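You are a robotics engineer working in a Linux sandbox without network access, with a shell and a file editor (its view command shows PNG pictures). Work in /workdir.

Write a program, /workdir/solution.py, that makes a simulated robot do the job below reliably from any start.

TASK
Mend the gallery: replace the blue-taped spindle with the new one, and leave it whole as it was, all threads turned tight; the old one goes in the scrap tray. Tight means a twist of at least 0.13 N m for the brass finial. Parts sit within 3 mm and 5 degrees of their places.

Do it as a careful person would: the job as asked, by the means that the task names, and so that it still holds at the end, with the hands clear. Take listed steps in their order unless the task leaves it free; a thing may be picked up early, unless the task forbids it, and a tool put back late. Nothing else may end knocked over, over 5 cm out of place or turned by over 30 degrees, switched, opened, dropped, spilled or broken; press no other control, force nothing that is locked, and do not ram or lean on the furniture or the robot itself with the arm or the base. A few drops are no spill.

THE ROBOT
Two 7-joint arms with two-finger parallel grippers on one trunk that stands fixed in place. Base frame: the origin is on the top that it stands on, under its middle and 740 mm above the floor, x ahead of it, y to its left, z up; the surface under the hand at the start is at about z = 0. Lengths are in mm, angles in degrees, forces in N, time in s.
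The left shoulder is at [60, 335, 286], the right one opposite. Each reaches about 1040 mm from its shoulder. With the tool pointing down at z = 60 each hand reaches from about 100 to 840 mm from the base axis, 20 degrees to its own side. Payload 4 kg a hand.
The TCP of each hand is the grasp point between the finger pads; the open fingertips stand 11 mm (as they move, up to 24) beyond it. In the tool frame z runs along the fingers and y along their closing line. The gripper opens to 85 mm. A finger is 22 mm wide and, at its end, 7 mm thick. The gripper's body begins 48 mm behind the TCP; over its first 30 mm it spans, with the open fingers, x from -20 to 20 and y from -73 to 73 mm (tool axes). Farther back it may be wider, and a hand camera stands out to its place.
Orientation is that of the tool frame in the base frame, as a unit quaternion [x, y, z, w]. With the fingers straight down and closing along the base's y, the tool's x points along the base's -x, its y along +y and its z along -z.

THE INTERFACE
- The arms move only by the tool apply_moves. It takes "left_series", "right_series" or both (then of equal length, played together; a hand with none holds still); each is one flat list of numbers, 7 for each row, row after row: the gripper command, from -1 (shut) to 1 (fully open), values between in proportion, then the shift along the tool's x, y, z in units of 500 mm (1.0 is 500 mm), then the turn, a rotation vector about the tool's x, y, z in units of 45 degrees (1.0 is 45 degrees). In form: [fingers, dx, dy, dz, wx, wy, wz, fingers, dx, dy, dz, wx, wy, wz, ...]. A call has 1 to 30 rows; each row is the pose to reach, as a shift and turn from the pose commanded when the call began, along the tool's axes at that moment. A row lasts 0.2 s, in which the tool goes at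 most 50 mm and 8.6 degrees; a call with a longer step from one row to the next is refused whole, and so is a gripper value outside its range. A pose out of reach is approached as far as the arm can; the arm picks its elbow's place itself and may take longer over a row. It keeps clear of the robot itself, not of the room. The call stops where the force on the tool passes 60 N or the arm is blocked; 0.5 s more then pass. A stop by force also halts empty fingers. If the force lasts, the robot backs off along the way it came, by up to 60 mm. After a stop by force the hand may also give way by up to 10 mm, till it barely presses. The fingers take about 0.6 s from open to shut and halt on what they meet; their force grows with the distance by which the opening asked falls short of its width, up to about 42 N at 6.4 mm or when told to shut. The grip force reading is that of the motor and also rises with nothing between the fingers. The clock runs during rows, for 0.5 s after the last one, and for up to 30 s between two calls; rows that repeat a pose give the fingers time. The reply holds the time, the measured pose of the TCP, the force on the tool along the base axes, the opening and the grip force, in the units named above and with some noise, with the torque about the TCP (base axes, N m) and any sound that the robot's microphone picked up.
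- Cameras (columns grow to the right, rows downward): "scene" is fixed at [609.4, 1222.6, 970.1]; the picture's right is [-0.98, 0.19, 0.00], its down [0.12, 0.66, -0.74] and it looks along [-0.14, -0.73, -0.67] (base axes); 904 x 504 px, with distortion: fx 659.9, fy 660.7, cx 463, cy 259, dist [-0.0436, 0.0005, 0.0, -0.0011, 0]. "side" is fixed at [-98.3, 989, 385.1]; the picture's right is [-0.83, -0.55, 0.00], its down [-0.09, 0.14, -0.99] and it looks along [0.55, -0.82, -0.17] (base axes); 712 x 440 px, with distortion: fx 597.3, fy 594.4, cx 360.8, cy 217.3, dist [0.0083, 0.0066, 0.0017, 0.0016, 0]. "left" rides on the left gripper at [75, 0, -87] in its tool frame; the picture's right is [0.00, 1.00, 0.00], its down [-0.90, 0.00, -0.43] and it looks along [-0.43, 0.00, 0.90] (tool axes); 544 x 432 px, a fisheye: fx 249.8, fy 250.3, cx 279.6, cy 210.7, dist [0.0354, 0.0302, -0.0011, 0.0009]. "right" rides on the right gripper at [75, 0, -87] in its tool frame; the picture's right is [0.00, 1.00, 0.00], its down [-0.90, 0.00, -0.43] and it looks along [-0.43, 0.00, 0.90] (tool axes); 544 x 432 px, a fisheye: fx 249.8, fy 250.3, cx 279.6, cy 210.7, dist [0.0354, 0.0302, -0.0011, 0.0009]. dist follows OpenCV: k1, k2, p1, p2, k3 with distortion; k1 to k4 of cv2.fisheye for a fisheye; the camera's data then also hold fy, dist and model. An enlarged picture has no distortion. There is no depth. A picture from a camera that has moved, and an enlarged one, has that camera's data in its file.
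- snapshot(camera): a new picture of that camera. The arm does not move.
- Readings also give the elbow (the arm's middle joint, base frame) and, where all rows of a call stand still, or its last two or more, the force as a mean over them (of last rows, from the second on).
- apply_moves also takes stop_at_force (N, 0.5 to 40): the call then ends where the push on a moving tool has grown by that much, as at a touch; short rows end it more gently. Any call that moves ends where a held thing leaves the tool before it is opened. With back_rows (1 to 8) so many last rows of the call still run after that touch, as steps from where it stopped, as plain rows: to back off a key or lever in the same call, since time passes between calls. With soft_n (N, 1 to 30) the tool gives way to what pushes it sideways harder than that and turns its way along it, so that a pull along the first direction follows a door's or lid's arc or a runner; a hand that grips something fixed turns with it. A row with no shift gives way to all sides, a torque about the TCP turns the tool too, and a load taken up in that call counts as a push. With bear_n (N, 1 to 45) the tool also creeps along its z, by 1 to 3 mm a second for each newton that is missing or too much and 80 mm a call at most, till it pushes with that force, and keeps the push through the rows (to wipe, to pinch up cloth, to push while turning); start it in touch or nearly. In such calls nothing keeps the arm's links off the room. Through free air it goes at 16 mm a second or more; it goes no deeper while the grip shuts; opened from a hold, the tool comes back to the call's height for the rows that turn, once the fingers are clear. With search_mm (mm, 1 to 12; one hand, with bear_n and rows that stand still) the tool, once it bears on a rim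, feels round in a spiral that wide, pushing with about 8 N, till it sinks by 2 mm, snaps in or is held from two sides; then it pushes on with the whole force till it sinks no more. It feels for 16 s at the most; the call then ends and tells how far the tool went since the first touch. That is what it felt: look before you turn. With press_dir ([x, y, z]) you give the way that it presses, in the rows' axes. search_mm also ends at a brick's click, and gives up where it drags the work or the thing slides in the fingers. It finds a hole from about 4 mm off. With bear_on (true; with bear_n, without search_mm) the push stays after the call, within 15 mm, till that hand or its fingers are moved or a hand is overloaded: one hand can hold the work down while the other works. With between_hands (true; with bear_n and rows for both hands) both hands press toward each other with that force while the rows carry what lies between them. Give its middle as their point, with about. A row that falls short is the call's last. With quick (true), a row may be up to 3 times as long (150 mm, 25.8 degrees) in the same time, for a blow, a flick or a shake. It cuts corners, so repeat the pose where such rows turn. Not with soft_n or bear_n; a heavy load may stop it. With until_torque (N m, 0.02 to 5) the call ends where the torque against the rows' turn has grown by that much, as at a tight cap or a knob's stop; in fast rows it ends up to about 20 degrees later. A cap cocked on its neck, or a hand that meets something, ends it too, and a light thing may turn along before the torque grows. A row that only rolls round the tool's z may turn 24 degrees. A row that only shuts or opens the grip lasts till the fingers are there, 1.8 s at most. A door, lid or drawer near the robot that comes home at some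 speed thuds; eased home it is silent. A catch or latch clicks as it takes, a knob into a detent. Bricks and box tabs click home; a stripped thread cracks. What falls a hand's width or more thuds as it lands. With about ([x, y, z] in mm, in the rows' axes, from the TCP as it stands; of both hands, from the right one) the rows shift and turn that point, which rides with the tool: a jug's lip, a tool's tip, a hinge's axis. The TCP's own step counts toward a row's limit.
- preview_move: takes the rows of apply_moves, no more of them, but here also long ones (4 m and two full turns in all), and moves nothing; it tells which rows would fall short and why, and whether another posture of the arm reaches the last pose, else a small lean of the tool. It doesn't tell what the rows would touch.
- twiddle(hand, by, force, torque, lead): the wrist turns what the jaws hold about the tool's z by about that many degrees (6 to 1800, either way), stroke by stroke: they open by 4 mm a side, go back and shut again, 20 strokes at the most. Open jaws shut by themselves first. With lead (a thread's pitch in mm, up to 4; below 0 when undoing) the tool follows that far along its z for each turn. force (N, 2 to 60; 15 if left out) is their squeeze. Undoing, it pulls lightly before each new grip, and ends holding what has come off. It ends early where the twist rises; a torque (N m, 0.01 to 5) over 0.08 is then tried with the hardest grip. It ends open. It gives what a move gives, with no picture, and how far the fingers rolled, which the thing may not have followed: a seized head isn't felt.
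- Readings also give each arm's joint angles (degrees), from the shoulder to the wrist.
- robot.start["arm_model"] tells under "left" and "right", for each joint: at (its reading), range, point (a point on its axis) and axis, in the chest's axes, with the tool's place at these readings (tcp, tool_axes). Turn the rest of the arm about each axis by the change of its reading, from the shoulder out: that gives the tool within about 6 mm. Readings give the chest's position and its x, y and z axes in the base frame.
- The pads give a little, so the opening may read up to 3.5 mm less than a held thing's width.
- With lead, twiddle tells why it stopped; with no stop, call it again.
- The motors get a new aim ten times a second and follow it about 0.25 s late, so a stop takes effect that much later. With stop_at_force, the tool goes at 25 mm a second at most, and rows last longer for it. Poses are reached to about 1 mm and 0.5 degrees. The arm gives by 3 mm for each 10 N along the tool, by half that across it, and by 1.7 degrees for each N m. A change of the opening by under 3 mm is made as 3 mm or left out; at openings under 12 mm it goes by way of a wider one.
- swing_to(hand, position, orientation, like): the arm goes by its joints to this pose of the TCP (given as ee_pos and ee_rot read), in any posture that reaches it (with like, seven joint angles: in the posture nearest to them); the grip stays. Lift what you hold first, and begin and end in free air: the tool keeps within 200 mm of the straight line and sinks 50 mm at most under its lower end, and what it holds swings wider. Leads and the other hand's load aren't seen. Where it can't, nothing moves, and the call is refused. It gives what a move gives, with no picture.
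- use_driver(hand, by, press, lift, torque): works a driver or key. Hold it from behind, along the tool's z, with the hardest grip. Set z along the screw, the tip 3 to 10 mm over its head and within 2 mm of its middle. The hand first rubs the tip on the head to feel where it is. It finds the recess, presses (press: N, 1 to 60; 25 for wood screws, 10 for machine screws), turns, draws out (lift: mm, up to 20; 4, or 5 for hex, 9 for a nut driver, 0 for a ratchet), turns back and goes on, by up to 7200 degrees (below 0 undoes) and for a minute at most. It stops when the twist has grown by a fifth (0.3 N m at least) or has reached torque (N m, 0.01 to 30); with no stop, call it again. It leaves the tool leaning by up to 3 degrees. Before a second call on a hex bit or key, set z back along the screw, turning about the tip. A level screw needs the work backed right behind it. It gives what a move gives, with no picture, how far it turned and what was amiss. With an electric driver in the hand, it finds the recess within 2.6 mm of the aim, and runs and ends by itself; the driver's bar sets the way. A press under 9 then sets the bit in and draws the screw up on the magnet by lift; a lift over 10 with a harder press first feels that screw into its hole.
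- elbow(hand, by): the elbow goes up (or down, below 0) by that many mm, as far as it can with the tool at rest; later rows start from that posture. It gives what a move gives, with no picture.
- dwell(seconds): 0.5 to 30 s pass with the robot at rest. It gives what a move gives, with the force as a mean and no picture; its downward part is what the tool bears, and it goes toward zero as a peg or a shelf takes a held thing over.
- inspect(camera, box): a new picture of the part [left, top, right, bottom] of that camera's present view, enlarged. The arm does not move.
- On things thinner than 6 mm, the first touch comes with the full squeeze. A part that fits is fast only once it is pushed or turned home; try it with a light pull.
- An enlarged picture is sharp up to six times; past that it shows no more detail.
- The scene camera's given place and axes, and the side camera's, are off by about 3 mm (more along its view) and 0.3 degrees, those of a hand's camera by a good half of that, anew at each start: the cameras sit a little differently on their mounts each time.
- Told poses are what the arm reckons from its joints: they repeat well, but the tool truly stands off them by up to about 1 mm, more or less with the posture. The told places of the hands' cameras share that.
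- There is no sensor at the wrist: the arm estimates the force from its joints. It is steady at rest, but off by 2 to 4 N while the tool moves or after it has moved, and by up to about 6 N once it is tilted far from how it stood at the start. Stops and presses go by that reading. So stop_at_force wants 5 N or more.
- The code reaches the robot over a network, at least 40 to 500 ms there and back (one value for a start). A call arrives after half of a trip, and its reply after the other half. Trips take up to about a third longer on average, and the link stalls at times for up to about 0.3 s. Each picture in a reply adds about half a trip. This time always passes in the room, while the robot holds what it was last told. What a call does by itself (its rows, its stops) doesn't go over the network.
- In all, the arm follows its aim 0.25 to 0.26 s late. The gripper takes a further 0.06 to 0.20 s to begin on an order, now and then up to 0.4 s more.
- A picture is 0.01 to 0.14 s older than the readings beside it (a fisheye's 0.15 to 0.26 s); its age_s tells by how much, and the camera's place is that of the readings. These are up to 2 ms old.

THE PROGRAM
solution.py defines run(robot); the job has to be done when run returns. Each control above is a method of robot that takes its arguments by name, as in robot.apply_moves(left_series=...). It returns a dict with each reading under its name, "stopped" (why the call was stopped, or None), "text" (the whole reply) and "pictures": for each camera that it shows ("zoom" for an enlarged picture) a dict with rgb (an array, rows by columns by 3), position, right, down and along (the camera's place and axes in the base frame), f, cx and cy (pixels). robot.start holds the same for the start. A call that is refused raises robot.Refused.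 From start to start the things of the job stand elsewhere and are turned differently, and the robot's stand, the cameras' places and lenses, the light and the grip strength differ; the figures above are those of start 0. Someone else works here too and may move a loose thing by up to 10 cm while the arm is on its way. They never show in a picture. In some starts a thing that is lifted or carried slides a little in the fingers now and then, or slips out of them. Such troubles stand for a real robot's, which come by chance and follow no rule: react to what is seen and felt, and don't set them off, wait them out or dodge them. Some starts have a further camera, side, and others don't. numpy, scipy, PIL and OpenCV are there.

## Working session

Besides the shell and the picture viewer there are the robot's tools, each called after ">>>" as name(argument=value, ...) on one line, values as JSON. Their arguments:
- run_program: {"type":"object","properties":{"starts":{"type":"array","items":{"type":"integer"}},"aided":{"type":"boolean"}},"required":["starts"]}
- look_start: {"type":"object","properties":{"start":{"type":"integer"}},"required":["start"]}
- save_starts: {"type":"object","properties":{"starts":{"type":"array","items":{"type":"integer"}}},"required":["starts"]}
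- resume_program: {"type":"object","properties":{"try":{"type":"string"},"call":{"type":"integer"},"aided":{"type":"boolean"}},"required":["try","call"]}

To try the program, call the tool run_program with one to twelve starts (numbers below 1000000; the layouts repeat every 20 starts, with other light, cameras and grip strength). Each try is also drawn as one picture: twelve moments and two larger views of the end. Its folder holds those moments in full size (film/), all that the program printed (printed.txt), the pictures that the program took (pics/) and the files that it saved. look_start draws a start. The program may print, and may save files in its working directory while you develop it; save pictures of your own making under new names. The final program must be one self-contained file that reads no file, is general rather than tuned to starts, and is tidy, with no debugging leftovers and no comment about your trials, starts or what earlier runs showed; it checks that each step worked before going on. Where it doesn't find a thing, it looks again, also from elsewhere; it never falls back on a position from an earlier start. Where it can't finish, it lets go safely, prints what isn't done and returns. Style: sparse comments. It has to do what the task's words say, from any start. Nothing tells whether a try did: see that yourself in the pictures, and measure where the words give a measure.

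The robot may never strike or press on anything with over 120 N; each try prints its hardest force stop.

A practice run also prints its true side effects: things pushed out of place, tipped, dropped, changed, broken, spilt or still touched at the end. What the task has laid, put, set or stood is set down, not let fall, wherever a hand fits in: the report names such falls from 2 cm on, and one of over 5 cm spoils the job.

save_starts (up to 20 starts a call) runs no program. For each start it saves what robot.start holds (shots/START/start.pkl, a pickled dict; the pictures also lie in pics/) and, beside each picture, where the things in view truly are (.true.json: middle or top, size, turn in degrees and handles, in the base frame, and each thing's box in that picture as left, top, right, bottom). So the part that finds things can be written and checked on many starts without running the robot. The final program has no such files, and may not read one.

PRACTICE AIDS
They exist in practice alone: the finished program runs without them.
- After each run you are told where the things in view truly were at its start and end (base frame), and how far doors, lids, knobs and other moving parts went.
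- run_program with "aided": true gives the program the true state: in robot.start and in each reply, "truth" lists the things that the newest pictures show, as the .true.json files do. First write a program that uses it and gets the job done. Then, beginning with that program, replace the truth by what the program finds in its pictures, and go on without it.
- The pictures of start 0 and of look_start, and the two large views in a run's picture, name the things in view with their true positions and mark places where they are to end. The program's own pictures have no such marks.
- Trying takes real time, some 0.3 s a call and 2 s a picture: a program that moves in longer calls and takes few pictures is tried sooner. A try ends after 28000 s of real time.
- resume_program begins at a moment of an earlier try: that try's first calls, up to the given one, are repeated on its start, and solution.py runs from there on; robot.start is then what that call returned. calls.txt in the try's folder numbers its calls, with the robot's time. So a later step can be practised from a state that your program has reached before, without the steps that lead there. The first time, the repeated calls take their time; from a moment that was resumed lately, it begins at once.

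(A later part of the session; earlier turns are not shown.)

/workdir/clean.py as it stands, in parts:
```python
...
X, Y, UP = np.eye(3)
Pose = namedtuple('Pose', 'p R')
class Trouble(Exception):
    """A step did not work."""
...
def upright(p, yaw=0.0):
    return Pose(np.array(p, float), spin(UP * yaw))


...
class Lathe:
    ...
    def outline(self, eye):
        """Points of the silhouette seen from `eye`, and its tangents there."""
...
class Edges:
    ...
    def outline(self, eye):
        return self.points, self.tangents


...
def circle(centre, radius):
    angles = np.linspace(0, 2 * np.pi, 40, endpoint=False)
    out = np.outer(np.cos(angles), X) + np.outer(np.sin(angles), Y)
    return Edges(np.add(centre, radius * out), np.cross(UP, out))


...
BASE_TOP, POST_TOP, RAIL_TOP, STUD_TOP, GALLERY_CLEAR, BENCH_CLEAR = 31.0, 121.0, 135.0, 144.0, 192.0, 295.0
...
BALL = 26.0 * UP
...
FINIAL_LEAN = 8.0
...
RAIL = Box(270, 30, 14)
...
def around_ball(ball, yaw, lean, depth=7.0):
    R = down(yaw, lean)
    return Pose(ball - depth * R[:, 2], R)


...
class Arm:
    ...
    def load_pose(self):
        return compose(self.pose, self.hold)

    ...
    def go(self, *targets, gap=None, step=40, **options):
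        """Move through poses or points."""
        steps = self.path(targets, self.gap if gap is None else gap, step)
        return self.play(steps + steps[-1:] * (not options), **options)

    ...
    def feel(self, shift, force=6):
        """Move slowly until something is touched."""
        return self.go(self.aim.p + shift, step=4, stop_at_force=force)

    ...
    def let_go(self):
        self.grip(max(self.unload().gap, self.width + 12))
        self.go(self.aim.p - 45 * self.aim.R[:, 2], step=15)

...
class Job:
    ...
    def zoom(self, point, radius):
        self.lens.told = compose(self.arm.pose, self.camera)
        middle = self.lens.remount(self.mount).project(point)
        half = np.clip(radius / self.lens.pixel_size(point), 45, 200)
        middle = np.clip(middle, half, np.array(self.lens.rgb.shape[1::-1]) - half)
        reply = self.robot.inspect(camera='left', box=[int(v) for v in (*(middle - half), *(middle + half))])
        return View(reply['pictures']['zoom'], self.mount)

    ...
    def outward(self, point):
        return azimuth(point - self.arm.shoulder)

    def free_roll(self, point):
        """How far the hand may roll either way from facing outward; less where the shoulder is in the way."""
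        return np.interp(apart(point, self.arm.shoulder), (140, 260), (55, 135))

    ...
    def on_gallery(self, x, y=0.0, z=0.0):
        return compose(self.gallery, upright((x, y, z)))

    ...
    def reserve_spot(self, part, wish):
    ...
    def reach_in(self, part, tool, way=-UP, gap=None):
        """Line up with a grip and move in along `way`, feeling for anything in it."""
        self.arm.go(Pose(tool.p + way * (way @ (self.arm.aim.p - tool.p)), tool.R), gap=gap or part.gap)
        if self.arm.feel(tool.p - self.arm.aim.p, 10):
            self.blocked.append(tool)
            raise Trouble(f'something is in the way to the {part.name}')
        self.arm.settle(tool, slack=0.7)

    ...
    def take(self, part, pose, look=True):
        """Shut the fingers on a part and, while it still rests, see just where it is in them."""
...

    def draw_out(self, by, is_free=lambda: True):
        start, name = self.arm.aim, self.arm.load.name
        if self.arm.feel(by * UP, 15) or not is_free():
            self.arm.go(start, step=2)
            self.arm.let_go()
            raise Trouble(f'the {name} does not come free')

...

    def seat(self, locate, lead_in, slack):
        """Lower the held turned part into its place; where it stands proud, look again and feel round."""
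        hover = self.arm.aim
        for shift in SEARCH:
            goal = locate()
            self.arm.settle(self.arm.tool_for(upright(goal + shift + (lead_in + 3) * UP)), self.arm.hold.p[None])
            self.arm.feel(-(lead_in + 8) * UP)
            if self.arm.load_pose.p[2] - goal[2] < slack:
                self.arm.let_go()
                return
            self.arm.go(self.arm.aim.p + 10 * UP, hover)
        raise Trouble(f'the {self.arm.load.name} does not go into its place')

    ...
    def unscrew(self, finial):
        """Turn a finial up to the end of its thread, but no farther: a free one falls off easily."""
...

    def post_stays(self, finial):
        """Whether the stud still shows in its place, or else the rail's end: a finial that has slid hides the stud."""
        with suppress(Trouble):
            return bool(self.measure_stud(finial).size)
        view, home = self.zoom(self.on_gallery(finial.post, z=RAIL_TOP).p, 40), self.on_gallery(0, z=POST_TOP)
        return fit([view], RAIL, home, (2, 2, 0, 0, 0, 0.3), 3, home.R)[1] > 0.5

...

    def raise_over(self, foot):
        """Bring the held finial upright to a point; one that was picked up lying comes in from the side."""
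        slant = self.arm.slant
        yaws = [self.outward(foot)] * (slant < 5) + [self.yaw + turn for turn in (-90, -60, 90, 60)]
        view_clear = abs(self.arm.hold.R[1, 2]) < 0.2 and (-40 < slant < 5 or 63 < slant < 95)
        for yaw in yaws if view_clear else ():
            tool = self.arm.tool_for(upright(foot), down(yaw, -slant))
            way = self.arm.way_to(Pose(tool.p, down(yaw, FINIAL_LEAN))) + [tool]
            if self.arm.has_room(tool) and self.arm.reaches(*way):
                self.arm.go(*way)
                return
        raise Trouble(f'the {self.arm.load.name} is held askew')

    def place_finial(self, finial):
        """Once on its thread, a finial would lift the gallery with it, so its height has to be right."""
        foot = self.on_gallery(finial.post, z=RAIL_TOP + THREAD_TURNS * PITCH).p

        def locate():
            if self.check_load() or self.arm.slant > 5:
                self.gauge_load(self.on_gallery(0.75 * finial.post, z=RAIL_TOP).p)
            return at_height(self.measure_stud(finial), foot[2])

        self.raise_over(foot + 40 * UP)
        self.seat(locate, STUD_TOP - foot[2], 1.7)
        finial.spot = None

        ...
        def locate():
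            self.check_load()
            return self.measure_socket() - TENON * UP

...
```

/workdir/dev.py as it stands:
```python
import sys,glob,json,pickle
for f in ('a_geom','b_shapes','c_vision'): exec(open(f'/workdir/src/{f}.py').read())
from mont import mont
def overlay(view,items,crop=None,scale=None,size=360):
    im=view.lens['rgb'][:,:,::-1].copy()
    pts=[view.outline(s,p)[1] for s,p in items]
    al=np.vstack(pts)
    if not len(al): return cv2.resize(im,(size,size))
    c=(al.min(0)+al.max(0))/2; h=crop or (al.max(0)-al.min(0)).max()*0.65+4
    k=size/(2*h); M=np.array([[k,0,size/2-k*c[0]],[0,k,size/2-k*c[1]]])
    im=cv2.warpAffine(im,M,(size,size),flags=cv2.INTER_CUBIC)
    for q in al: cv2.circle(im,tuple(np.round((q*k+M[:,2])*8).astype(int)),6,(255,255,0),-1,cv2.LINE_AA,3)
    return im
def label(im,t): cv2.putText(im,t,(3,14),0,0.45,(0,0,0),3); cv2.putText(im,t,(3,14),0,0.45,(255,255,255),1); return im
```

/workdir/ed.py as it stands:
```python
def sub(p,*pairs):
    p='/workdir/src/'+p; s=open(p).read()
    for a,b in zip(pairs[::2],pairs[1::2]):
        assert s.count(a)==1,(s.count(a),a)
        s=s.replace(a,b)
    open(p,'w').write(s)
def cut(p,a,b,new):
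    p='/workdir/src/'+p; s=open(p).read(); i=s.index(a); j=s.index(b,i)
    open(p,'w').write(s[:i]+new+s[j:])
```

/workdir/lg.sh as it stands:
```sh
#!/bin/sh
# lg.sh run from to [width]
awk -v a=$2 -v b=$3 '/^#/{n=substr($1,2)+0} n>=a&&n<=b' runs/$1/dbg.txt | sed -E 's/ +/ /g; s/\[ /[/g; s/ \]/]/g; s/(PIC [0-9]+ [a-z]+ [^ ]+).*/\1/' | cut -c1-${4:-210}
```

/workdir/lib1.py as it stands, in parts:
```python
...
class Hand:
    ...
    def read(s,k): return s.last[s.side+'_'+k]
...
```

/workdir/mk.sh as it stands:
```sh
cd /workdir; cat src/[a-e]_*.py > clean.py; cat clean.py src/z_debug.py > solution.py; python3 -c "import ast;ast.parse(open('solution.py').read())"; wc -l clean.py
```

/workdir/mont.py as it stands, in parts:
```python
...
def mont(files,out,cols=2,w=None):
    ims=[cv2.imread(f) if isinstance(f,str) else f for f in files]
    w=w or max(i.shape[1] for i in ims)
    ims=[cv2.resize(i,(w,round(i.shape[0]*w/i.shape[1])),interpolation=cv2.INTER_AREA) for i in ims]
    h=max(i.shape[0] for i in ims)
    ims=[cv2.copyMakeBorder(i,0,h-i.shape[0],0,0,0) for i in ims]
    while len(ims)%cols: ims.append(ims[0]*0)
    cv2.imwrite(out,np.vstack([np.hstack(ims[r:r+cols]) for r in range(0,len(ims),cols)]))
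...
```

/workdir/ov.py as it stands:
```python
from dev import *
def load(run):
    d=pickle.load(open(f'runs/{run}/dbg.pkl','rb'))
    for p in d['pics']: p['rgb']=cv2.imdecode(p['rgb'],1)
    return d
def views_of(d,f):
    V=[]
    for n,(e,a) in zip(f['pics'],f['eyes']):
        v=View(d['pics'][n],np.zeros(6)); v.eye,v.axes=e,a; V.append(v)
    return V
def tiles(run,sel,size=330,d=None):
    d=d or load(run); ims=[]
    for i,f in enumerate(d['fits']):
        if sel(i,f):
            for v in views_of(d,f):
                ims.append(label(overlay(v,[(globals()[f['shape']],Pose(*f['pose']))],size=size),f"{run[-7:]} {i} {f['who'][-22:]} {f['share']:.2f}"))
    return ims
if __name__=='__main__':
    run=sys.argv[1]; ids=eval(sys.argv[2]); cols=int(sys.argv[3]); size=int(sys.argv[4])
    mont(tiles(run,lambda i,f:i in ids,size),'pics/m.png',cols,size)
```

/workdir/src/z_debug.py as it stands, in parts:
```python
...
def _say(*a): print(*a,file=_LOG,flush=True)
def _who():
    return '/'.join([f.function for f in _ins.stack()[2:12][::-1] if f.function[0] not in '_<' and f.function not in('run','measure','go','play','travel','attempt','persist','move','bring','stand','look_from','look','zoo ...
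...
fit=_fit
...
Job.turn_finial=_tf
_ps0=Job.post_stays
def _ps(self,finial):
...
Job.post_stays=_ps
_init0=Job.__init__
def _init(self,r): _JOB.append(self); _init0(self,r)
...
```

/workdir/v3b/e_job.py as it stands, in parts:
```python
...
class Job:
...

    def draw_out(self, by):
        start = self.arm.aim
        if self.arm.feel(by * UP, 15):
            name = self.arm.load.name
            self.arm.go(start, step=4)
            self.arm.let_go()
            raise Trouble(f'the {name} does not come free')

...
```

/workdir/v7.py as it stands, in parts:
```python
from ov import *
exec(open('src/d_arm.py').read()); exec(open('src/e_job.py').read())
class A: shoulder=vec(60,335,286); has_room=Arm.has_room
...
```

>>> run_program(starts=[1,2,4,9])

```text
start 1: the program ran to its end; ended at 1436 s after 618 calls; force stops 0; side effects: none; picture: runs/043_start1/film.png
truly, at the start (base frame, mm): spindle middle [416.0, 290.0, 76.0], turned -180.0 degrees; spindle middle [372.0, 290.0, 76.0], turned -180.0 degrees; spindle middle [483.0, 214.0, 67.0], turned -159.0 degrees; spindle middle [284.0, 290.0, 76.0], turned -180.0 degrees; top rail middle [350.0, 290.0, 128.0], turned 180.0 degrees; brass finial middle [462.0, 290.0, 155.0], turned -180.0 degrees; brass finial middle [238.0, 290.0, 155.0], turned -180.0 degrees; blue-taped spindle middle [328.0, 290.0, 76.0], turned -180.0 degrees; scrap tray top [666.0, 295.0, 4.0], turned 177.0 degrees; broad diamond middle [375.0, -22.0, 10.0], turned -86.0 degrees; broad diamond middle [280.0, 25.0, 10.0], turned -96.0 degrees; broad diamond middle [470.0, 25.0, 10.0], turned -83.0 degrees; broad diamond middle [280.0, -70.0, 10.0], turned -82.0 degrees; broad diamond middle [470.0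, -70.0, 10.0], turned -99.0 degrees; spindle block middle [483.0, 214.0, 11.0], turned -159.0 degrees; gallery base middle [350.0, 290.0, 77.0], turned -180.0 degrees
truly, at the end (base frame, mm): spindle middle [421.0, 291.0, 85.0], turned -180.0 degrees; spindle middle [377.0, 291.0, 83.0], turned -180.0 degrees; spindle middle [483.0, 214.0, 67.0], turned -159.0 degrees; spindle middle [289.0, 291.0, 79.0], turned -180.0 degrees; top rail middle [353.0, 291.0, 134.0], turned 180.0 degrees; brass finial middle [464.0, 291.0, 171.0], turned -43.0 degrees; brass finial middle [240.0, 291.0, 156.0], turned 180.0 degrees; blue-taped spindle middle [333.0, 291.0, 81.0], turned -180.0 degrees; scrap tray top [666.0, 295.0, 4.0], turned 177.0 degrees; gallery base middle [356.0, 291.0, 83.0], turned 180.0 degrees; spindle block middle [483.0, 214.0, 11.0], turned -159.0 degrees; ten-sided frame middle [335.0, -250.0, 12.0], turned -90.0 degrees; slim diamond middle [375.0, -478.0, 10.0], turned -86.0 degrees; slim diamond middle [470.0, -430.0, 10.0], turned -99.0 degrees; scrap tray middle [666.0, 295.0, 18.0], turned 177.0 degrees
INJECT turn 380
FAILED bring far finial | the far finial does not come free | t 169.2 #69
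FAILED see_stud_bare far finial | the stud is not where it should be | t 174.4 #73
FAILED bring far finial | the far finial is not where it should be | t 339.9 #143
FAILED see_stud_bare far finial | the stud is not where it should be | t 349.2 #149
FAILED bring far finial | the far finial is not where it should be | t 524.2 #223
FAILED see_stud_bare far finial | the stud is not where it should be | t 533.8 #229
FAILED bring far finial | the far finial is not where it should be | t 689.3 #295
FAILED see_stud_bare far finial | the stud is not where it should be | t 698.9 #301
FAILED bring far finial | the far finial is not where it should be | t 865.7 #371
FAILED see_stud_bare far finial | the stud is not where it should be | t 875.0 #377
FAILED bring far finial | the far finial is not where it should be | t 1052.4 #451
FAILED see_stud_bare far finial | the stud is not where it should be | t 1062.0 #457
FAILED bring far finial | the far finial is not where it should be | t 1239.3 #531
FAILED see_stud_bare far finial | the stud is not where it should be | t 1248.7 #537
FAILED bring far finial | the far finial is not where it should be | t 1424.7 #611
FAILED see_stud_bare far finial | the stud is not where it should be | t 1434.1 #617
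Stopped: the stud is not where it should be. Not done: take off the far finial, unscrew the near finial, take off the near finial, take off the rail, take out the old spindle, fit the new spindle, put the rail back, put on the far finial, tighten the far finial, put on the near finial, tighten the near finial, leave the old spindle in the tray, leave the gallery whole

start 2: the program ran to its end; ended at 1658 s after 694 calls; force stops 0; side effects: none; picture: runs/043_start2/film.png
truly, at the start (base frame, mm): spindle middle [366.0, 440.0, 76.0], turned -180.0 degrees; spindle middle [322.0, 440.0, 76.0], turned -180.0 degrees; spindle middle [399.0, 353.0, 67.0], turned 148.0 degrees; spindle middle [234.0, 440.0, 76.0], turned -180.0 degrees; top rail middle [300.0, 440.0, 128.0], turned 180.0 degrees; brass finial middle [412.0, 440.0, 155.0], turned -180.0 degrees; brass finial middle [188.0, 440.0, 155.0], turned -180.0 degrees; blue-taped spindle middle [278.0, 440.0, 76.0], turned -180.0 degrees; scrap tray top [619.0, 380.0, 4.0], turned -176.0 degrees; parquetry leaflet middle [589.0, 60.0, 133.0], turned -90.0 degrees; broad diamond middle [420.0, 80.0, 10.0], turned -99.0 degrees; broad diamond middle [325.0, 128.0, 10.0], turned -86.0 degrees; broad diamond middle [230.0, 80.0, 10.0], turned -82.0 degrees; ten-sided frame middle [285.0, -100.0, 12.0], turned -90.0 degrees; broad diamond middle [420.0, 175.0, 10.0], turned -83.0 degrees; gallery base middle [300.0, 440.0, 77.0], turned -180.0 degrees
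truly, at the end (base frame, mm): spindle middle [364.0, 440.0, 79.0], turned 180.0 degrees; spindle middle [320.0, 441.0, 81.0], turned 180.0 degrees; spindle middle [399.0, 353.0, 67.0], turned 148.0 degrees; spindle middle [233.0, 441.0, 85.0], turned 179.0 degrees; top rail middle [301.0, 441.0, 134.0], turned 180.0 degrees; brass finial middle [309.0, 342.0, 20.0], turned 153.0 degrees; brass finial middle [190.0, 441.0, 171.0], turned -73.0 degrees; blue-taped spindle middle [276.0, 441.0, 83.0], turned 180.0 degrees; scrap tray top [619.0, 380.0, 4.0], turned -176.0 degrees; gallery base middle [298.0, 441.0, 83.0], turned 180.0 degrees; spindle block middle [399.0, 353.0, 11.0], turned 148.0 degrees; broad diamond middle [420.0, 175.0, 10.0], turned -83.0 degrees; slim diamond middle [325.0, -328.0, 10.0], turned -86.0 degrees; broad diamond middle [325.0, 128.0, 10.0], turned -86.0 degrees; broad diamond middle [230.0, 175.0, 10.0], turned -96.0 degrees; slim diamond middle [420.0, -280.0, 10.0], turned -99.0 degrees
INJECT turn 380
FAILED bring near finial | the near finial does not come free | t 328.8 #117
FAILED see_stud_bare near finial | the stud is not where it should be | t 341.0 #123
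FAILED bring near finial | the near finial is not where it should be | t 526.1 #201
FAILED see_stud_bare near finial | the stud is not where it should be | t 531.0 #205
FAILED bring near finial | the near finial is not where it should be | t 715.6 #283
FAILED see_stud_bare near finial | the stud is not where it should be | t 720.5 #287
FAILED bring near finial | the near finial is not where it should be | t 905.8 #365
FAILED see_stud_bare near finial | the stud is not where it should be | t 910.7 #369
FAILED bring near finial | the near finial is not where it should be | t 1098.2 #447
FAILED see_stud_bare near finial | the stud is not where it should be | t 1103.0 #451
FAILED bring near finial | the near finial is not where it should be | t 1286.5 #529
FAILED see_stud_bare near finial | the stud is not where it should be | t 1291.4 #533
FAILED bring near finial | the near finial is not where it should be | t 1464.2 #607
FAILED see_stud_bare near finial | the stud is not where it should be | t 1469.0 #611
FAILED bring near finial | the near finial is not where it should be | t 1650.1 #689
FAILED see_stud_bare near finial | the stud is not where it should be | t 1655.0 #693
Stopped: the stud is not where it should be. Not done: take off the near finial, take off the rail, take out the old spindle, fit the new spindle, put the rail back, put on the far finial, tighten the far finial, put on the near finial, tighten the near finial, leave the old spindle in the tray, leave the gallery whole

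start 4: the program ran to its end; ended at 1119 s after 390 calls; force stops 0; side effects: none; picture: runs/043_start4/film.png
truly, at the start (base frame, mm): spindle middle [416.0, 290.0, 76.0], turned -180.0 degrees; spindle middle [372.0, 290.0, 76.0], turned -180.0 degrees; spindle middle [552.0, 270.0, 67.0], turned 168.0 degrees; spindle middle [284.0, 290.0, 76.0], turned -180.0 degrees; top rail middle [350.0, 290.0, 128.0], turned 180.0 degrees; brass finial middle [462.0, 290.0, 155.0], turned -180.0 degrees; brass finial middle [238.0, 290.0, 155.0], turned -180.0 degrees; blue-taped spindle middle [328.0, 290.0, 76.0], turned -180.0 degrees; scrap tray top [663.0, 225.0, 4.0], turned -180.0 degrees; broad diamond middle [375.0, -22.0, 10.0], turned -86.0 degrees; broad diamond middle [280.0, 25.0, 10.0], turned -96.0 degrees; broad diamond middle [470.0, 25.0, 10.0], turned -83.0 degrees; broad diamond middle [280.0, -70.0, 10.0], turned -82.0 degrees; broad diamond middle [470.0, -70.0, 10.0], turned -99.0 degrees; gallery base middle [350.0, 290.0, 77.0], turned -180.0 degrees; parquetry leaflet middle [639.0, -90.0, 133.0], turned -90.0 degrees
truly, at the end (base frame, mm): spindle middle [417.0, 291.0, 76.0], turned 180.0 degrees; spindle middle [373.0, 291.0, 76.0], turned -180.0 degrees; spindle middle [329.0, 290.0, 76.0], turned 168.0 degrees; spindle middle [285.0, 290.0, 76.0], turned -179.0 degrees; top rail middle [351.0, 290.0, 128.0], turned -180.0 degrees; brass finial middle [463.0, 291.0, 155.0], turned -86.0 degrees; brass finial middle [239.0, 290.0, 155.0], turned -127.0 degrees; blue-taped spindle middle [665.0, 226.0, 12.0], turned 0.0 degrees; scrap tray top [663.0, 225.0, 4.0], turned -180.0 degrees; gallery base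 middle [351.0, 290.0, 77.0], turned -180.0 degrees; spindle block middle [552.0, 270.0, 11.0], turned 168.0 degrees; ten-sided frame middle [335.0, -250.0, 12.0], turned -90.0 degrees; slim diamond middle [375.0, -478.0, 10.0], turned -86.0 degrees; slim diamond middle [470.0, -430.0, 10.0], turned -99.0 degrees; scrap tray middle [663.0, 225.0, 18.0], turned -180.0 degrees
INJECT turn off
FAILED unscrew far finial | the far finial is not where it should be | t 204.6 #67

start 9: the program ran to its end; ended at 1024 s after 403 calls; force stops 0; side effects: none; picture: runs/043_start9/film.png
truly, at the start (base frame, mm): spindle middle [366.0, 340.0, 76.0], turned -180.0 degrees; spindle middle [322.0, 340.0, 76.0], turned -180.0 degrees; spindle middle [401.0, 253.0, 67.0], turned 152.0 degrees; spindle middle [234.0, 340.0, 76.0], turned -180.0 degrees; top rail middle [300.0, 340.0, 128.0], turned 180.0 degrees; brass finial middle [412.0, 340.0, 155.0], turned -180.0 degrees; brass finial middle [188.0, 340.0, 155.0], turned -180.0 degrees; blue-taped spindle middle [278.0, 340.0, 76.0], turned -180.0 degrees; scrap tray top [626.0, 312.0, 4.0], turned -178.0 degrees; broad diamond middle [325.0, 28.0, 10.0], turned -86.0 degrees; broad diamond middle [420.0, -20.0, 10.0], turned -99.0 degrees; parquetry leaflet middle [589.0, -40.0, 133.0], turned -90.0 degrees; broad diamond middle [420.0, 75.0, 10.0], turned -83.0 degrees; broad diamond middle [230.0, -20.0, 10.0], turned -82.0 degrees; broad diamond middle [230.0, 75.0, 10.0], turned -96.0 degrees; spindle block middle [401.0, 253.0, 11.0], turned 152.0 degrees
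truly, at the end (base frame, mm): spindle middle [366.0, 340.0, 76.0], turned -179.0 degrees; spindle middle [322.0, 340.0, 76.0], turned -179.0 degrees; spindle middle [278.0, 340.0, 76.0], turned 152.0 degrees; spindle middle [234.0, 339.0, 76.0], turned 180.0 degrees; top rail middle [301.0, 340.0, 128.0], turned -180.0 degrees; brass finial middle [412.0, 341.0, 155.0], turned -119.0 degrees; brass finial middle [188.0, 339.0, 155.0], turned 162.0 degrees; blue-taped spindle middle [630.0, 315.0, 12.0], turned 2.0 degrees; scrap tray top [626.0, 312.0, 4.0], turned -178.0 degrees; gallery base middle [300.0, 340.0, 77.0], turned -180.0 degrees; spindle block middle [401.0, 253.0, 11.0], turned 152.0 degrees; slim diamond middle [420.0, -380.0, 10.0], turned -99.0 degrees; scrap tray middle [626.0, 312.0, 18.0], turned -178.0 degrees; ten-sided frame middle [285.0, -200.0, 12.0], turned -90.0 degrees; slim diamond middle [325.0, -428.0, 10.0], turned -86.0 degrees; broad diamond middle [420.0, 75.0, 10.0], turned -83.0 degrees
INJECT turn off
FAILED unscrew near finial | the near finial is not where it should be | t 372.5 #128
```

```bash
cd /workdir; grep -h "RAILSHARE\|STAYS" runs/043_start*/dbg.txt | tr '\n' ' '; echo; ./lg.sh 043_start1 58 68 190 | grep -v "settle"; python3 - <<'E'
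from ov import *
ims=[]
for r in ('043_start1','043_start2','043_start4'):
    d=load(r); k=[i for i,f in enumerate(d['fits']) if f['shape']=='RAIL' and 'draw_out' in f['who']]
    for i in (k[0],k[-1]):
        f=d['fits'][i]; v=views_of(d,f)[0]; im=v.lens['rgb'][:,:,::-1].copy()
        for q in v.outline(RAIL,Pose(*f['pose']))[1]: cv2.circle(im,tuple(np.round(q).astype(int)),2,(255,255,0),-1)
        ims.append(label(cv2.resize(im,(380,380)),f"{r} {i} {f['share']:.2f}"))
ims+= [cv2.resize(cv2.imread(sorted(glob.glob('runs/043_start1/film/*'))[-1])[150:420,300:570],(380,380))]
d=load('043_start1'); p=[p for p in d['pics'] if 'search_bench' in p['who']][:2]
ims+=[cv2.resize(q['rgb'][:,:,::-1].copy(),(380,380)) for q in p]
mont(ims,'pics/m.png',3,380)
E
```

```text
  RAILSHARE 0.33   STAYS False   RAILSHARE 0.84   STAYS True   RAILSHARE 0.34   STAYS False   RAILSHARE 0.86   STAYS True   RAILSHARE 0.87   STAYS True   RAILSHARE 0.84   STAYS True   RAILSHARE 0.84   STAYS True 
#58 153.3 lift_finial/take/grip [462.9 287.9 174.1] e [0.2 0.5 0.2] yaw -86.4 [-0.3 8.1] F [1.7, 0.6, 1.2] Mz 0.09 w 25.4 42.6 j [-1 24 -17 104 18 56 61] 
#59 PIC 16 inspect lift_finial/take
 FIT 39 lift_finial/take FINIAL [462.51 287.39 141.] d [-0.1 -1. 0.] rot [0. 0. 0.] share 0.47
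#60 158.5 lift_finial [462.9 289.8 174.5] e [0. 0.5 -0.4] yaw 73.5 [-2.5 -7.7] F [-0.2, -0.8, -0.5] Mz 0.04 w 25.4 42.7 j [11 24 16 105 -17 57 -60] 
#61 160.3 lift_finial/draw_out/feel [463.7 290.5 194.6] e [0.8 1.2 0.7] yaw 73.4 [-1.8 -7.6] F [0.9, 0.2, -5.1] Mz -0.03 w 25.7 42.5 j [12 22 16 103 -16 59 -61] 
#62 PIC 17 inspect lift_finial/draw_out
 FIT 40 lift_finial/draw_out RAIL [352.89 287.96 121.] d [2.92 -1.67 0.] rot [0. 0. -0.05] share 0.33
 RAILSHARE 0.33
#63 PIC 18 inspect lift_finial/draw_out/post_stays/measure_stud
 FIT 41 lift_finial/draw_out/post_stays/measure_stud STUD_END [463.54 290.52 121.] d [1.57 1.32 0.] rot [0. 0. 0.] share 0.26
#64 PIC 19 inspect lift_finial/draw_out/post_stays
 FIT 42 lift_finial/draw_out/post_stays RAIL [352.47 287.98 121.] d [2.5 -1.64 0.] rot [0. 0. 0.04] share 0.35
 STAYS False
#65 163.8 lift_finial/draw_out [463.7 290.8 185.6] e [0.8 1.5 10.7] yaw 73.4 [-2.3 -7.8] F [-6.7, -1.3, 22.7] Mz 0.04 w 25.7 43.2 j [11 23 16 104 -16 59 -61] 
#66 165.8 lift_finial/draw_out/let_go/grip [464. 291.2 185.8] e [1.1 1.9 10.9] yaw 73.4 [-2.4 -8.1] F [-0.3, -0.5, 0.9] Mz -0.04 w 37.8 0.2 j [11 23 16 104 -16 59 -60] 
#67 167.2 lift_finial/draw_out/let_go [464.9 295.6 219.2] e [0.2 0.3 -0.3] yaw 73.4 [-2.2 -7.6] F [-0.6, -1.4, -1.6] Mz -0.14 w 37.8 0.1 j [12 20 17 100 -15 64 -62] 
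#68 168.2 back_off/grip [464.8 295.6 219.2] e [0.1 0.3 -0.3] yaw 73.4 [-2.2 -7.6] F [-0.5, -1.3, -1.5] Mz -0.15 w 49.9 0.0 j [12 20 17 100 -15 64 -62] 
```

View /workdir/pics/m.png

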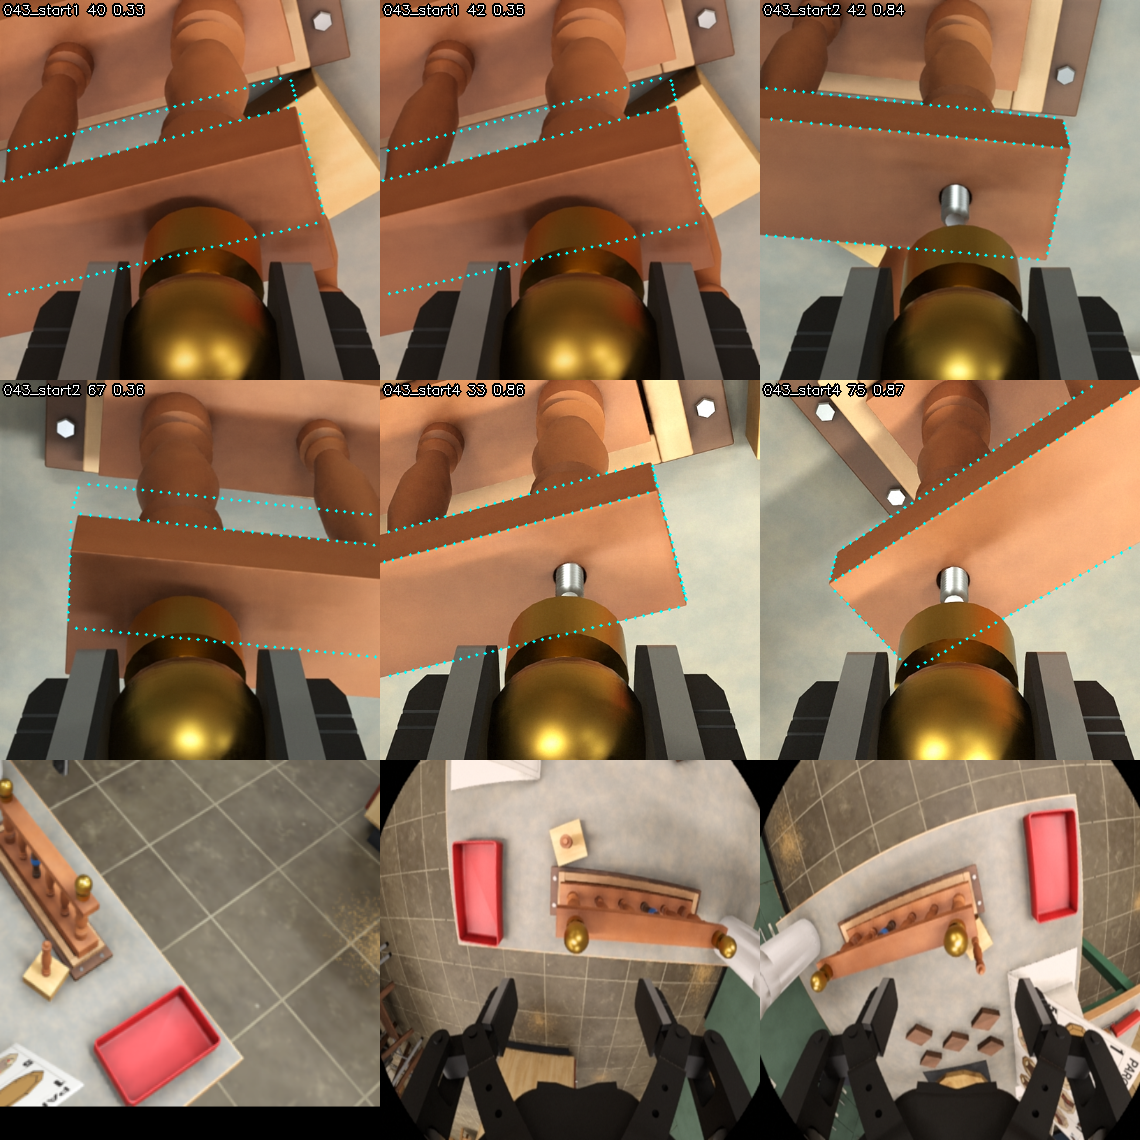

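```bash
cd /workdir; python3 - <<'E'
from ed import *
cut('e_job.py','    def post_stays(self, finial):','    def raise_over(self, foot):','''    def on_thread(self, finial):
        """Whether a small lift of the held finial brings the rail along; a large one would unseat the gallery."""
        start, home, end = self.arm.aim, self.on_gallery(0, z=POST_TOP), self.on_gallery(finial.post, z=RAIL_TOP).p
        before, share = fit([self.zoom(end, 40)], RAIL, home, (3, 3, 0, 0, 0, 0.3), 4, home.R)
        if not self.arm.feel(5 * UP, 15):
            after, _ = fit([self.zoom(end, 40)], RAIL, before, (0.3, 0.3, 4, 0, 0, 0), 6, home.R)
            if share < 0.5 or after.p[2] - before.p[2] < 2.2:
                return False
        self.arm.go(start, step=2)
        return True

    def lift_finial(self, finial):
        """The last part of a turn frees it, and is made in the grip that lifts it."""
        self.reserve_spot(finial, (0.3 * finial.post, -98))
        foot = self.unscrew(finial)
        roll = min(self.free_roll(foot) - 15, 80)
        grips = [around_ball(foot + BALL + (share + 1) / 2 * UP, self.outward(foot) + share * roll, FINIAL_LEAN)
                 for share in np.linspace(-1, 1, 5)]
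        for _ in range(5):
            self.reach_in(finial, grips[0])
            self.take(finial, upright(foot))
            self.arm.go(*grips[1:])
            if not self.on_thread(finial):
                return self.draw_out(14)
            self.arm.let_go()
        raise Trouble(f'the {finial.name} does not come free')

''')
sub('e_job.py',
"    def draw_out(self, by, is_free=lambda: True):","    def draw_out(self, by):",
"self.arm.feel(by * UP, 15) or not is_free():","self.arm.feel(by * UP, 15):",
"    def seat(self, locate, lead_in, slack):","    def seat(self, locate, lead_in, slack, caught=lambda: False):",
"            if self.arm.load_pose.p[2] - goal[2] < slack:","            if self.arm.load_pose.p[2] - goal[2] < slack or caught():",
"        self.seat(locate, STUD_TOP - foot[2], 1.7)","        self.seat(locate, STUD_TOP - foot[2], 1.7, lambda: self.on_thread(finial))",
'''        """Once on its thread, a finial would lift the gallery with it, so its height has to be right."""
''','')
s=open('src/z_debug.py').read()
a,b=s.index('_ps0=Job.post_stays'),s.index('_init0=Job.__init__')
s=s[:a]+'''_ps0=Job.on_thread
def _ps(self,finial):
    r=_ps0(self,finial); _say('  THREAD',_who(),finial.name,r,'share %.2f %.2f rise %.2f'%(_FITS[-2]['share'],_FITS[-1]['share'],_FITS[-1]['pose'][0][2]-_FITS[-2]['pose'][0][2]),'slant %.0f'%self.arm.slant); return r
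Job.on_thread=_ps
_seat0=Job.seat
def _seat(self,locate,lead_in,slack,*a):
    G=[]
    def loc(): G.append(locate()); return G[-1]
    def caught():
        _say('  PROUD %.2f'%(self.arm.load_pose.p[2]-G[-1][2])); return a[0]()
    return _seat0(self,loc,lead_in,-9,caught) if a else _seat0(self,locate,lead_in,slack)
Job.seat=_seat
'''+s[b:]
open('src/z_debug.py','w').write(s)
E
sh mk.sh; awk 'length>120' clean.py; sed -n '/def draw_out/,/def collides/p;/def place_finial/,/def tighten/p' clean.py
```

```text
1536 clean.py
    def draw_out(self, by):
        start, name = self.arm.aim, self.arm.load.name
        if self.arm.feel(by * UP, 15):
            self.arm.go(start, step=2)
            self.arm.let_go()
            raise Trouble(f'the {name} does not come free')

    def collides(self, points, spare):
    def place_finial(self, finial):
        foot = self.on_gallery(finial.post, z=RAIL_TOP + THREAD_TURNS * PITCH).p

        def locate():
            if self.check_load() or self.arm.slant > 5:
                self.gauge_load(self.on_gallery(0.75 * finial.post, z=RAIL_TOP).p)
            return at_height(self.measure_stud(finial), foot[2])

        self.raise_over(foot + 40 * UP)
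        self.seat(locate, STUD_TOP - foot[2], 1.7, lambda: self.on_thread(finial))
        finial.spot = None

    def tighten(self, finial, foot):
```

>>> run_program(starts=[1,2,4,9])

```text
start 1: the program ran to its end; ended at 950 s after 386 calls; force stops 0; side effects: none; picture: runs/044_start1/film.png
truly, at the start (base frame, mm): spindle middle [416.0, 290.0, 76.0], turned -180.0 degrees; spindle middle [372.0, 290.0, 76.0], turned -180.0 degrees; spindle middle [483.0, 214.0, 67.0], turned -159.0 degrees; spindle middle [284.0, 290.0, 76.0], turned -180.0 degrees; top rail middle [350.0, 290.0, 128.0], turned 180.0 degrees; brass finial middle [462.0, 290.0, 155.0], turned -180.0 degrees; brass finial middle [238.0, 290.0, 155.0], turned -180.0 degrees; blue-taped spindle middle [328.0, 290.0, 76.0], turned -180.0 degrees; scrap tray top [666.0, 295.0, 4.0], turned 177.0 degrees; broad diamond middle [375.0, -22.0, 10.0], turned -86.0 degrees; broad diamond middle [280.0, 25.0, 10.0], turned -96.0 degrees; broad diamond middle [470.0, 25.0, 10.0], turned -83.0 degrees; broad diamond middle [280.0, -70.0, 10.0], turned -82.0 degrees; broad diamond middle [470.0, -70.0, 10.0], turned -99.0 degrees; spindle block middle [483.0, 214.0, 11.0], turned -159.0 degrees; gallery base middle [350.0, 290.0, 77.0], turned -180.0 degrees
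truly, at the end (base frame, mm): spindle middle [415.0, 290.0, 76.0], turned 180.0 degrees; spindle middle [371.0, 290.0, 76.0], turned -179.0 degrees; spindle middle [327.0, 290.0, 76.0], turned -159.0 degrees; spindle middle [283.0, 290.0, 76.0], turned -179.0 degrees; top rail middle [349.0, 290.0, 128.0], turned -180.0 degrees; brass finial middle [461.0, 291.0, 155.0], turned 88.0 degrees; brass finial middle [237.0, 290.0, 155.0], turned -143.0 degrees; blue-taped spindle middle [669.0, 295.0, 12.0], turned -2.0 degrees; scrap tray top [666.0, 295.0, 4.0], turned 177.0 degrees; gallery base middle [349.0, 290.0, 77.0], turned -180.0 degrees; spindle block middle [483.0, 214.0, 11.0], turned -159.0 degrees; ten-sided frame middle [335.0, -250.0, 12.0], turned -90.0 degrees; slim diamond middle [375.0, -478.0, 10.0], turned -86.0 degrees; slim diamond middle [470.0, -430.0, 10.0], turned -99.0 degrees; scrap tray middle [666.0, 295.0, 18.0], turned 177.0 degrees
INJECT turn 380

start 2: the program ran to its end; ended at 2059 s after 1423 calls; force stops 0; side effects: gallery base tipped; gallery base on the floor; gallery spindle on the floor; gallery spindle on the floor; gallery spindle on the floor; gallery spindle on the floor; picture: runs/044_start2/film.png
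truly, at the start (base frame, mm): spindle middle [366.0, 440.0, 76.0], turned -180.0 degrees; spindle middle [322.0, 440.0, 76.0], turned -180.0 degrees; spindle middle [399.0, 353.0, 67.0], turned 148.0 degrees; spindle middle [234.0, 440.0, 76.0], turned -180.0 degrees; top rail middle [300.0, 440.0, 128.0], turned 180.0 degrees; brass finial middle [412.0, 440.0, 155.0], turned -180.0 degrees; brass finial middle [188.0, 440.0, 155.0], turned -180.0 degrees; blue-taped spindle middle [278.0, 440.0, 76.0], turned -180.0 degrees; scrap tray top [619.0, 380.0, 4.0], turned -176.0 degrees; parquetry leaflet middle [589.0, 60.0, 133.0], turned -90.0 degrees; broad diamond middle [420.0, 80.0, 10.0], turned -99.0 degrees; broad diamond middle [325.0, 128.0, 10.0], turned -86.0 degrees; broad diamond middle [230.0, 80.0, 10.0], turned -82.0 degrees; ten-sided frame middle [285.0, -100.0, 12.0], turned -90.0 degrees; broad diamond middle [420.0, 175.0, 10.0], turned -83.0 degrees; gallery base middle [300.0, 440.0, 77.0], turned -180.0 degrees
truly, at the end (base frame, mm): spindle middle [-957.0, 4363.0, -732.0], turned -3.0 degrees; spindle middle [434.0, 518.0, -732.0], turned -98.0 degrees; spindle middle [275.0, 911.0, -732.0], turned -148.0 degrees; spindle middle [300.0, 359.0, -732.0], turned -174.0 degrees; top rail middle [-134.0, 845.0, -733.0], turned 11.0 degrees; brass finial middle [332.0, 251.0, 13.0], turned -164.0 degrees; brass finial middle [339.0, 165.0, 13.0], turned -169.0 degrees; blue-taped spindle middle [617.0, 384.0, 12.0], turned 5.0 degrees; scrap tray top [621.0, 380.0, 4.0], turned -176.0 degrees; spindle block middle [399.0, 353.0, 11.0], turned 148.0 degrees; broad diamond middle [420.0, 175.0, 10.0], turned -83.0 degrees; slim diamond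 middle [325.0, -328.0, 10.0], turned -86.0 degrees; broad diamond middle [230.0, 175.0, 10.0], turned -96.0 degrees; slim diamond middle [420.0, -280.0, 10.0], turned -99.0 degrees; drawer back middle [395.0, -515.0, 68.0], turned 0.0 degrees; scrap tray middle [621.0, 380.0, 18.0], turned -176.0 degrees
INJECT turn 380
FAILED bring near finial | the near finial slipped out of the fingers | t 383.7 #152
FAILED bring far finial | the far finial is held askew | t 606.0 #274
FAILED measure_on_post far finial | the far finial is not where it should be | t 641.9 #290
FAILED bring far finial | the stud is not where it should be | t 812.0 #438
FAILED measure_on_post far finial | the far finial is not where it should be | t 846.6 #454
FAILED bring far finial | the stud is not where it should be | t 980.4 #564
FAILED measure_on_post far finial | the far finial is not where it should be | t 1014.2 #580
FAILED bring far finial | the stud is not where it should be | t 1216.4 #761
FAILED measure_on_post far finial | the far finial is not where it should be | t 1251.0 #777
FAILED bring far finial | the stud is not where it should be | t 1468.4 #975
FAILED measure_on_post far finial | the far finial is not where it should be | t 1502.9 #991
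FAILED bring far finial | the stud is not where it should be | t 1684.0 #1150
FAILED measure_on_post far finial | the far finial is not where it should be | t 1718.5 #1166
FAILED bring far finial | the stud is not where it should be | t 1920.9 #1352
FAILED measure_on_post far finial | the far finial is not where it should be | t 1955.0 #1368
FAILED bring far finial | the stud is not where it should be | t 2020.8 #1406
FAILED measure_on_post far finial | the far finial is not where it should be | t 2055.3 #1422
Stopped: the far finial is not where it should be. Not done: put on the far finial, tighten the far finial, put on the near finial, tighten the near finial, leave the old spindle in the tray, leave the gallery whole

start 4: the program ran to its end; ended at 3334 s after 2108 calls; force stops 0; side effects: none; picture: runs/044_start4/film.png
truly, at the start (base frame, mm): spindle middle [416.0, 290.0, 76.0], turned -180.0 degrees; spindle middle [372.0, 290.0, 76.0], turned -180.0 degrees; spindle middle [552.0, 270.0, 67.0], turned 168.0 degrees; spindle middle [284.0, 290.0, 76.0], turned -180.0 degrees; top rail middle [350.0, 290.0, 128.0], turned 180.0 degrees; brass finial middle [462.0, 290.0, 155.0], turned -180.0 degrees; brass finial middle [238.0, 290.0, 155.0], turned -180.0 degrees; blue-taped spindle middle [328.0, 290.0, 76.0], turned -180.0 degrees; scrap tray top [663.0, 225.0, 4.0], turned -180.0 degrees; broad diamond middle [375.0, -22.0, 10.0], turned -86.0 degrees; broad diamond middle [280.0, 25.0, 10.0], turned -96.0 degrees; broad diamond middle [470.0, 25.0, 10.0], turned -83.0 degrees; broad diamond middle [280.0, -70.0, 10.0], turned -82.0 degrees; broad diamond middle [470.0, -70.0, 10.0], turned -99.0 degrees; gallery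 base middle [350.0, 290.0, 77.0], turned -180.0 degrees; parquetry leaflet middle [639.0, -90.0, 133.0], turned -90.0 degrees
truly, at the end (base frame, mm): spindle middle [417.0, 291.0, 76.0], turned -165.0 degrees; spindle middle [373.0, 290.0, 76.0], turned -173.0 degrees; spindle middle [329.0, 291.0, 76.0], turned 164.0 degrees; spindle middle [285.0, 291.0, 76.0], turned 165.0 degrees; top rail middle [351.0, 290.0, 128.0], turned 180.0 degrees; brass finial middle [382.0, 98.0, 13.0], turned 164.0 degrees; brass finial middle [314.0, 191.0, 20.0], turned 172.0 degrees; blue-taped spindle middle [664.0, 226.0, 12.0], turned 1.0 degrees; scrap tray top [663.0, 225.0, 4.0], turned -180.0 degrees; gallery base middle [351.0, 291.0, 77.0], turned 180.0 degrees; spindle block middle [552.0, 270.0, 11.0], turned 168.0 degrees; ten-sided frame middle [335.0, -250.0, 12.0], turned -90.0 degrees; slim diamond middle [375.0, -478.0, 10.0], turned -86.0 degrees; slim diamond middle [470.0, -430.0, 10.0], turned -99.0 degrees; scrap tray middle [663.0, 225.0, 18.0], turned -180.0 degrees
INJECT turn off
FAILED unscrew far finial | the far finial is not where it should be | t 206.9 #68
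FAILED bring far finial | the far finial does not go into its place | t 958.7 #471
FAILED measure_on_post far finial | the far finial is not where it should be | t 996.9 #487
FAILED bring far finial | the far finial does not go into its place | t 1278.6 #696
FAILED measure_on_post far finial | the far finial is not where it should be | t 1317.1 #712
FAILED bring far finial | the far finial does not go into its place | t 1607.4 #926
FAILED measure_on_post far finial | the far finial is not where it should be | t 1644.6 #942
FAILED bring far finial | the far finial does not go into its place | t 1945.5 #1163
FAILED measure_on_post far finial | the far finial is not where it should be | t 1981.8 #1179
FAILED bring far finial | the far finial does not go into its place | t 2274.5 #1394
FAILED measure_on_post far finial | the far finial is not where it should be | t 2312.1 #1410
FAILED bring far finial | the far finial does not go into its place | t 2622.0 #1627
FAILED measure_on_post far finial | the far finial is not where it should be | t 2661.8 #1643
FAILED bring far finial | the far finial does not go into its place | t 2959.2 #1861
FAILED measure_on_post far finial | the far finial is not where it should be | t 2996.8 #1877
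FAILED bring far finial | the far finial does not go into its place | t 3284.8 #2090
FAILED park far finial | the far finial does not come to rest | t 3311.2 #2099
Stopped: the far finial does not come to rest. Not done: put on the far finial, tighten the far finial, put on the near finial, tighten the near finial, leave the old spindle in the tray, leave the gallery whole

start 9: the program ran to its end; ended at 2805 s after 2077 calls; force stops 0; side effects: none; picture: runs/044_start9/film.png
truly, at the start (base frame, mm): spindle middle [366.0, 340.0, 76.0], turned -180.0 degrees; spindle middle [322.0, 340.0, 76.0], turned -180.0 degrees; spindle middle [401.0, 253.0, 67.0], turned 152.0 degrees; spindle middle [234.0, 340.0, 76.0], turned -180.0 degrees; top rail middle [300.0, 340.0, 128.0], turned 180.0 degrees; brass finial middle [412.0, 340.0, 155.0], turned -180.0 degrees; brass finial middle [188.0, 340.0, 155.0], turned -180.0 degrees; blue-taped spindle middle [278.0, 340.0, 76.0], turned -180.0 degrees; scrap tray top [626.0, 312.0, 4.0], turned -178.0 degrees; broad diamond middle [325.0, 28.0, 10.0], turned -86.0 degrees; broad diamond middle [420.0, -20.0, 10.0], turned -99.0 degrees; parquetry leaflet middle [589.0, -40.0, 133.0], turned -90.0 degrees; broad diamond middle [420.0, 75.0, 10.0], turned -83.0 degrees; broad diamond middle [230.0, -20.0, 10.0], turned -82.0 degrees; broad diamond middle [230.0, 75.0, 10.0], turned -96.0 degrees; spindle block middle [401.0, 253.0, 11.0], turned 152.0 degrees
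truly, at the end (base frame, mm): spindle middle [365.0, 340.0, 76.0], turned 179.0 degrees; spindle middle [321.0, 340.0, 76.0], turned -168.0 degrees; spindle middle [277.0, 340.0, 76.0], turned 157.0 degrees; spindle middle [233.0, 340.0, 76.0], turned 176.0 degrees; top rail middle [299.0, 340.0, 128.0], turned -180.0 degrees; brass finial middle [411.0, 340.0, 155.0], turned -119.0 degrees; brass finial middle [332.0, 149.0, 13.0], turned -2.0 degrees; blue-taped spindle middle [629.0, 314.0, 12.0], turned 2.0 degrees; scrap tray top [626.0, 312.0, 4.0], turned -178.0 degrees; gallery base middle [299.0, 340.0, 77.0], turned -180.0 degrees; spindle block middle [401.0, 253.0, 11.0], turned 152.0 degrees; scrap tray middle [626.0, 312.0, 18.0], turned -178.0 degrees; slim diamond middle [420.0, -380.0, 10.0], turned -99.0 degrees; ten-sided frame middle [285.0, -200.0, 12.0], turned -90.0 degrees; slim diamond middle [325.0, -428.0, 10.0], turned -86.0 degrees; broad diamond middle [420.0, 75.0, 10.0], turned -83.0 degrees
INJECT turn off
FAILED unscrew near finial | the near finial is not where it should be | t 363.9 #126
FAILED bring near finial | the stud is not where it should be | t 979.8 #511
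FAILED measure_on_post near finial | the near finial is not where it should be | t 1017.6 #528
FAILED bring near finial | the near finial does not go into its place | t 1248.6 #741
FAILED measure_on_post near finial | the near finial is not where it should be | t 1279.3 #757
FAILED bring near finial | the near finial does not go into its place | t 1510.0 #972
FAILED measure_on_post near finial | the near finial is not where it should be | t 1543.3 #988
FAILED bring near finial | the near finial does not go into its place | t 1770.1 #1201
FAILED measure_on_post near finial | the near finial is not where it should be | t 1804.6 #1217
FAILED bring near finial | the stud is not where it should be | t 1980.9 #1373
FAILED measure_on_post near finial | the near finial is not where it should be | t 2014.1 #1389
FAILED bring near finial | the near finial does not go into its place | t 2243.9 #1602
FAILED measure_on_post near finial | the near finial is not where it should be | t 2276.8 #1618
FAILED bring near finial | the near finial does not go into its place | t 2503.3 #1829
FAILED measure_on_post near finial | the near finial is not where it should be | t 2537.6 #1845
FAILED bring near finial | the near finial does not go into its place | t 2767.5 #2060
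FAILED measure_on_post near finial | the near finial is not where it should be | t 2801.7 #2076
Stopped: the near finial is not where it should be. Not done: put on the near finial, tighten the near finial, leave the old spindle in the tray, leave the gallery whole
```

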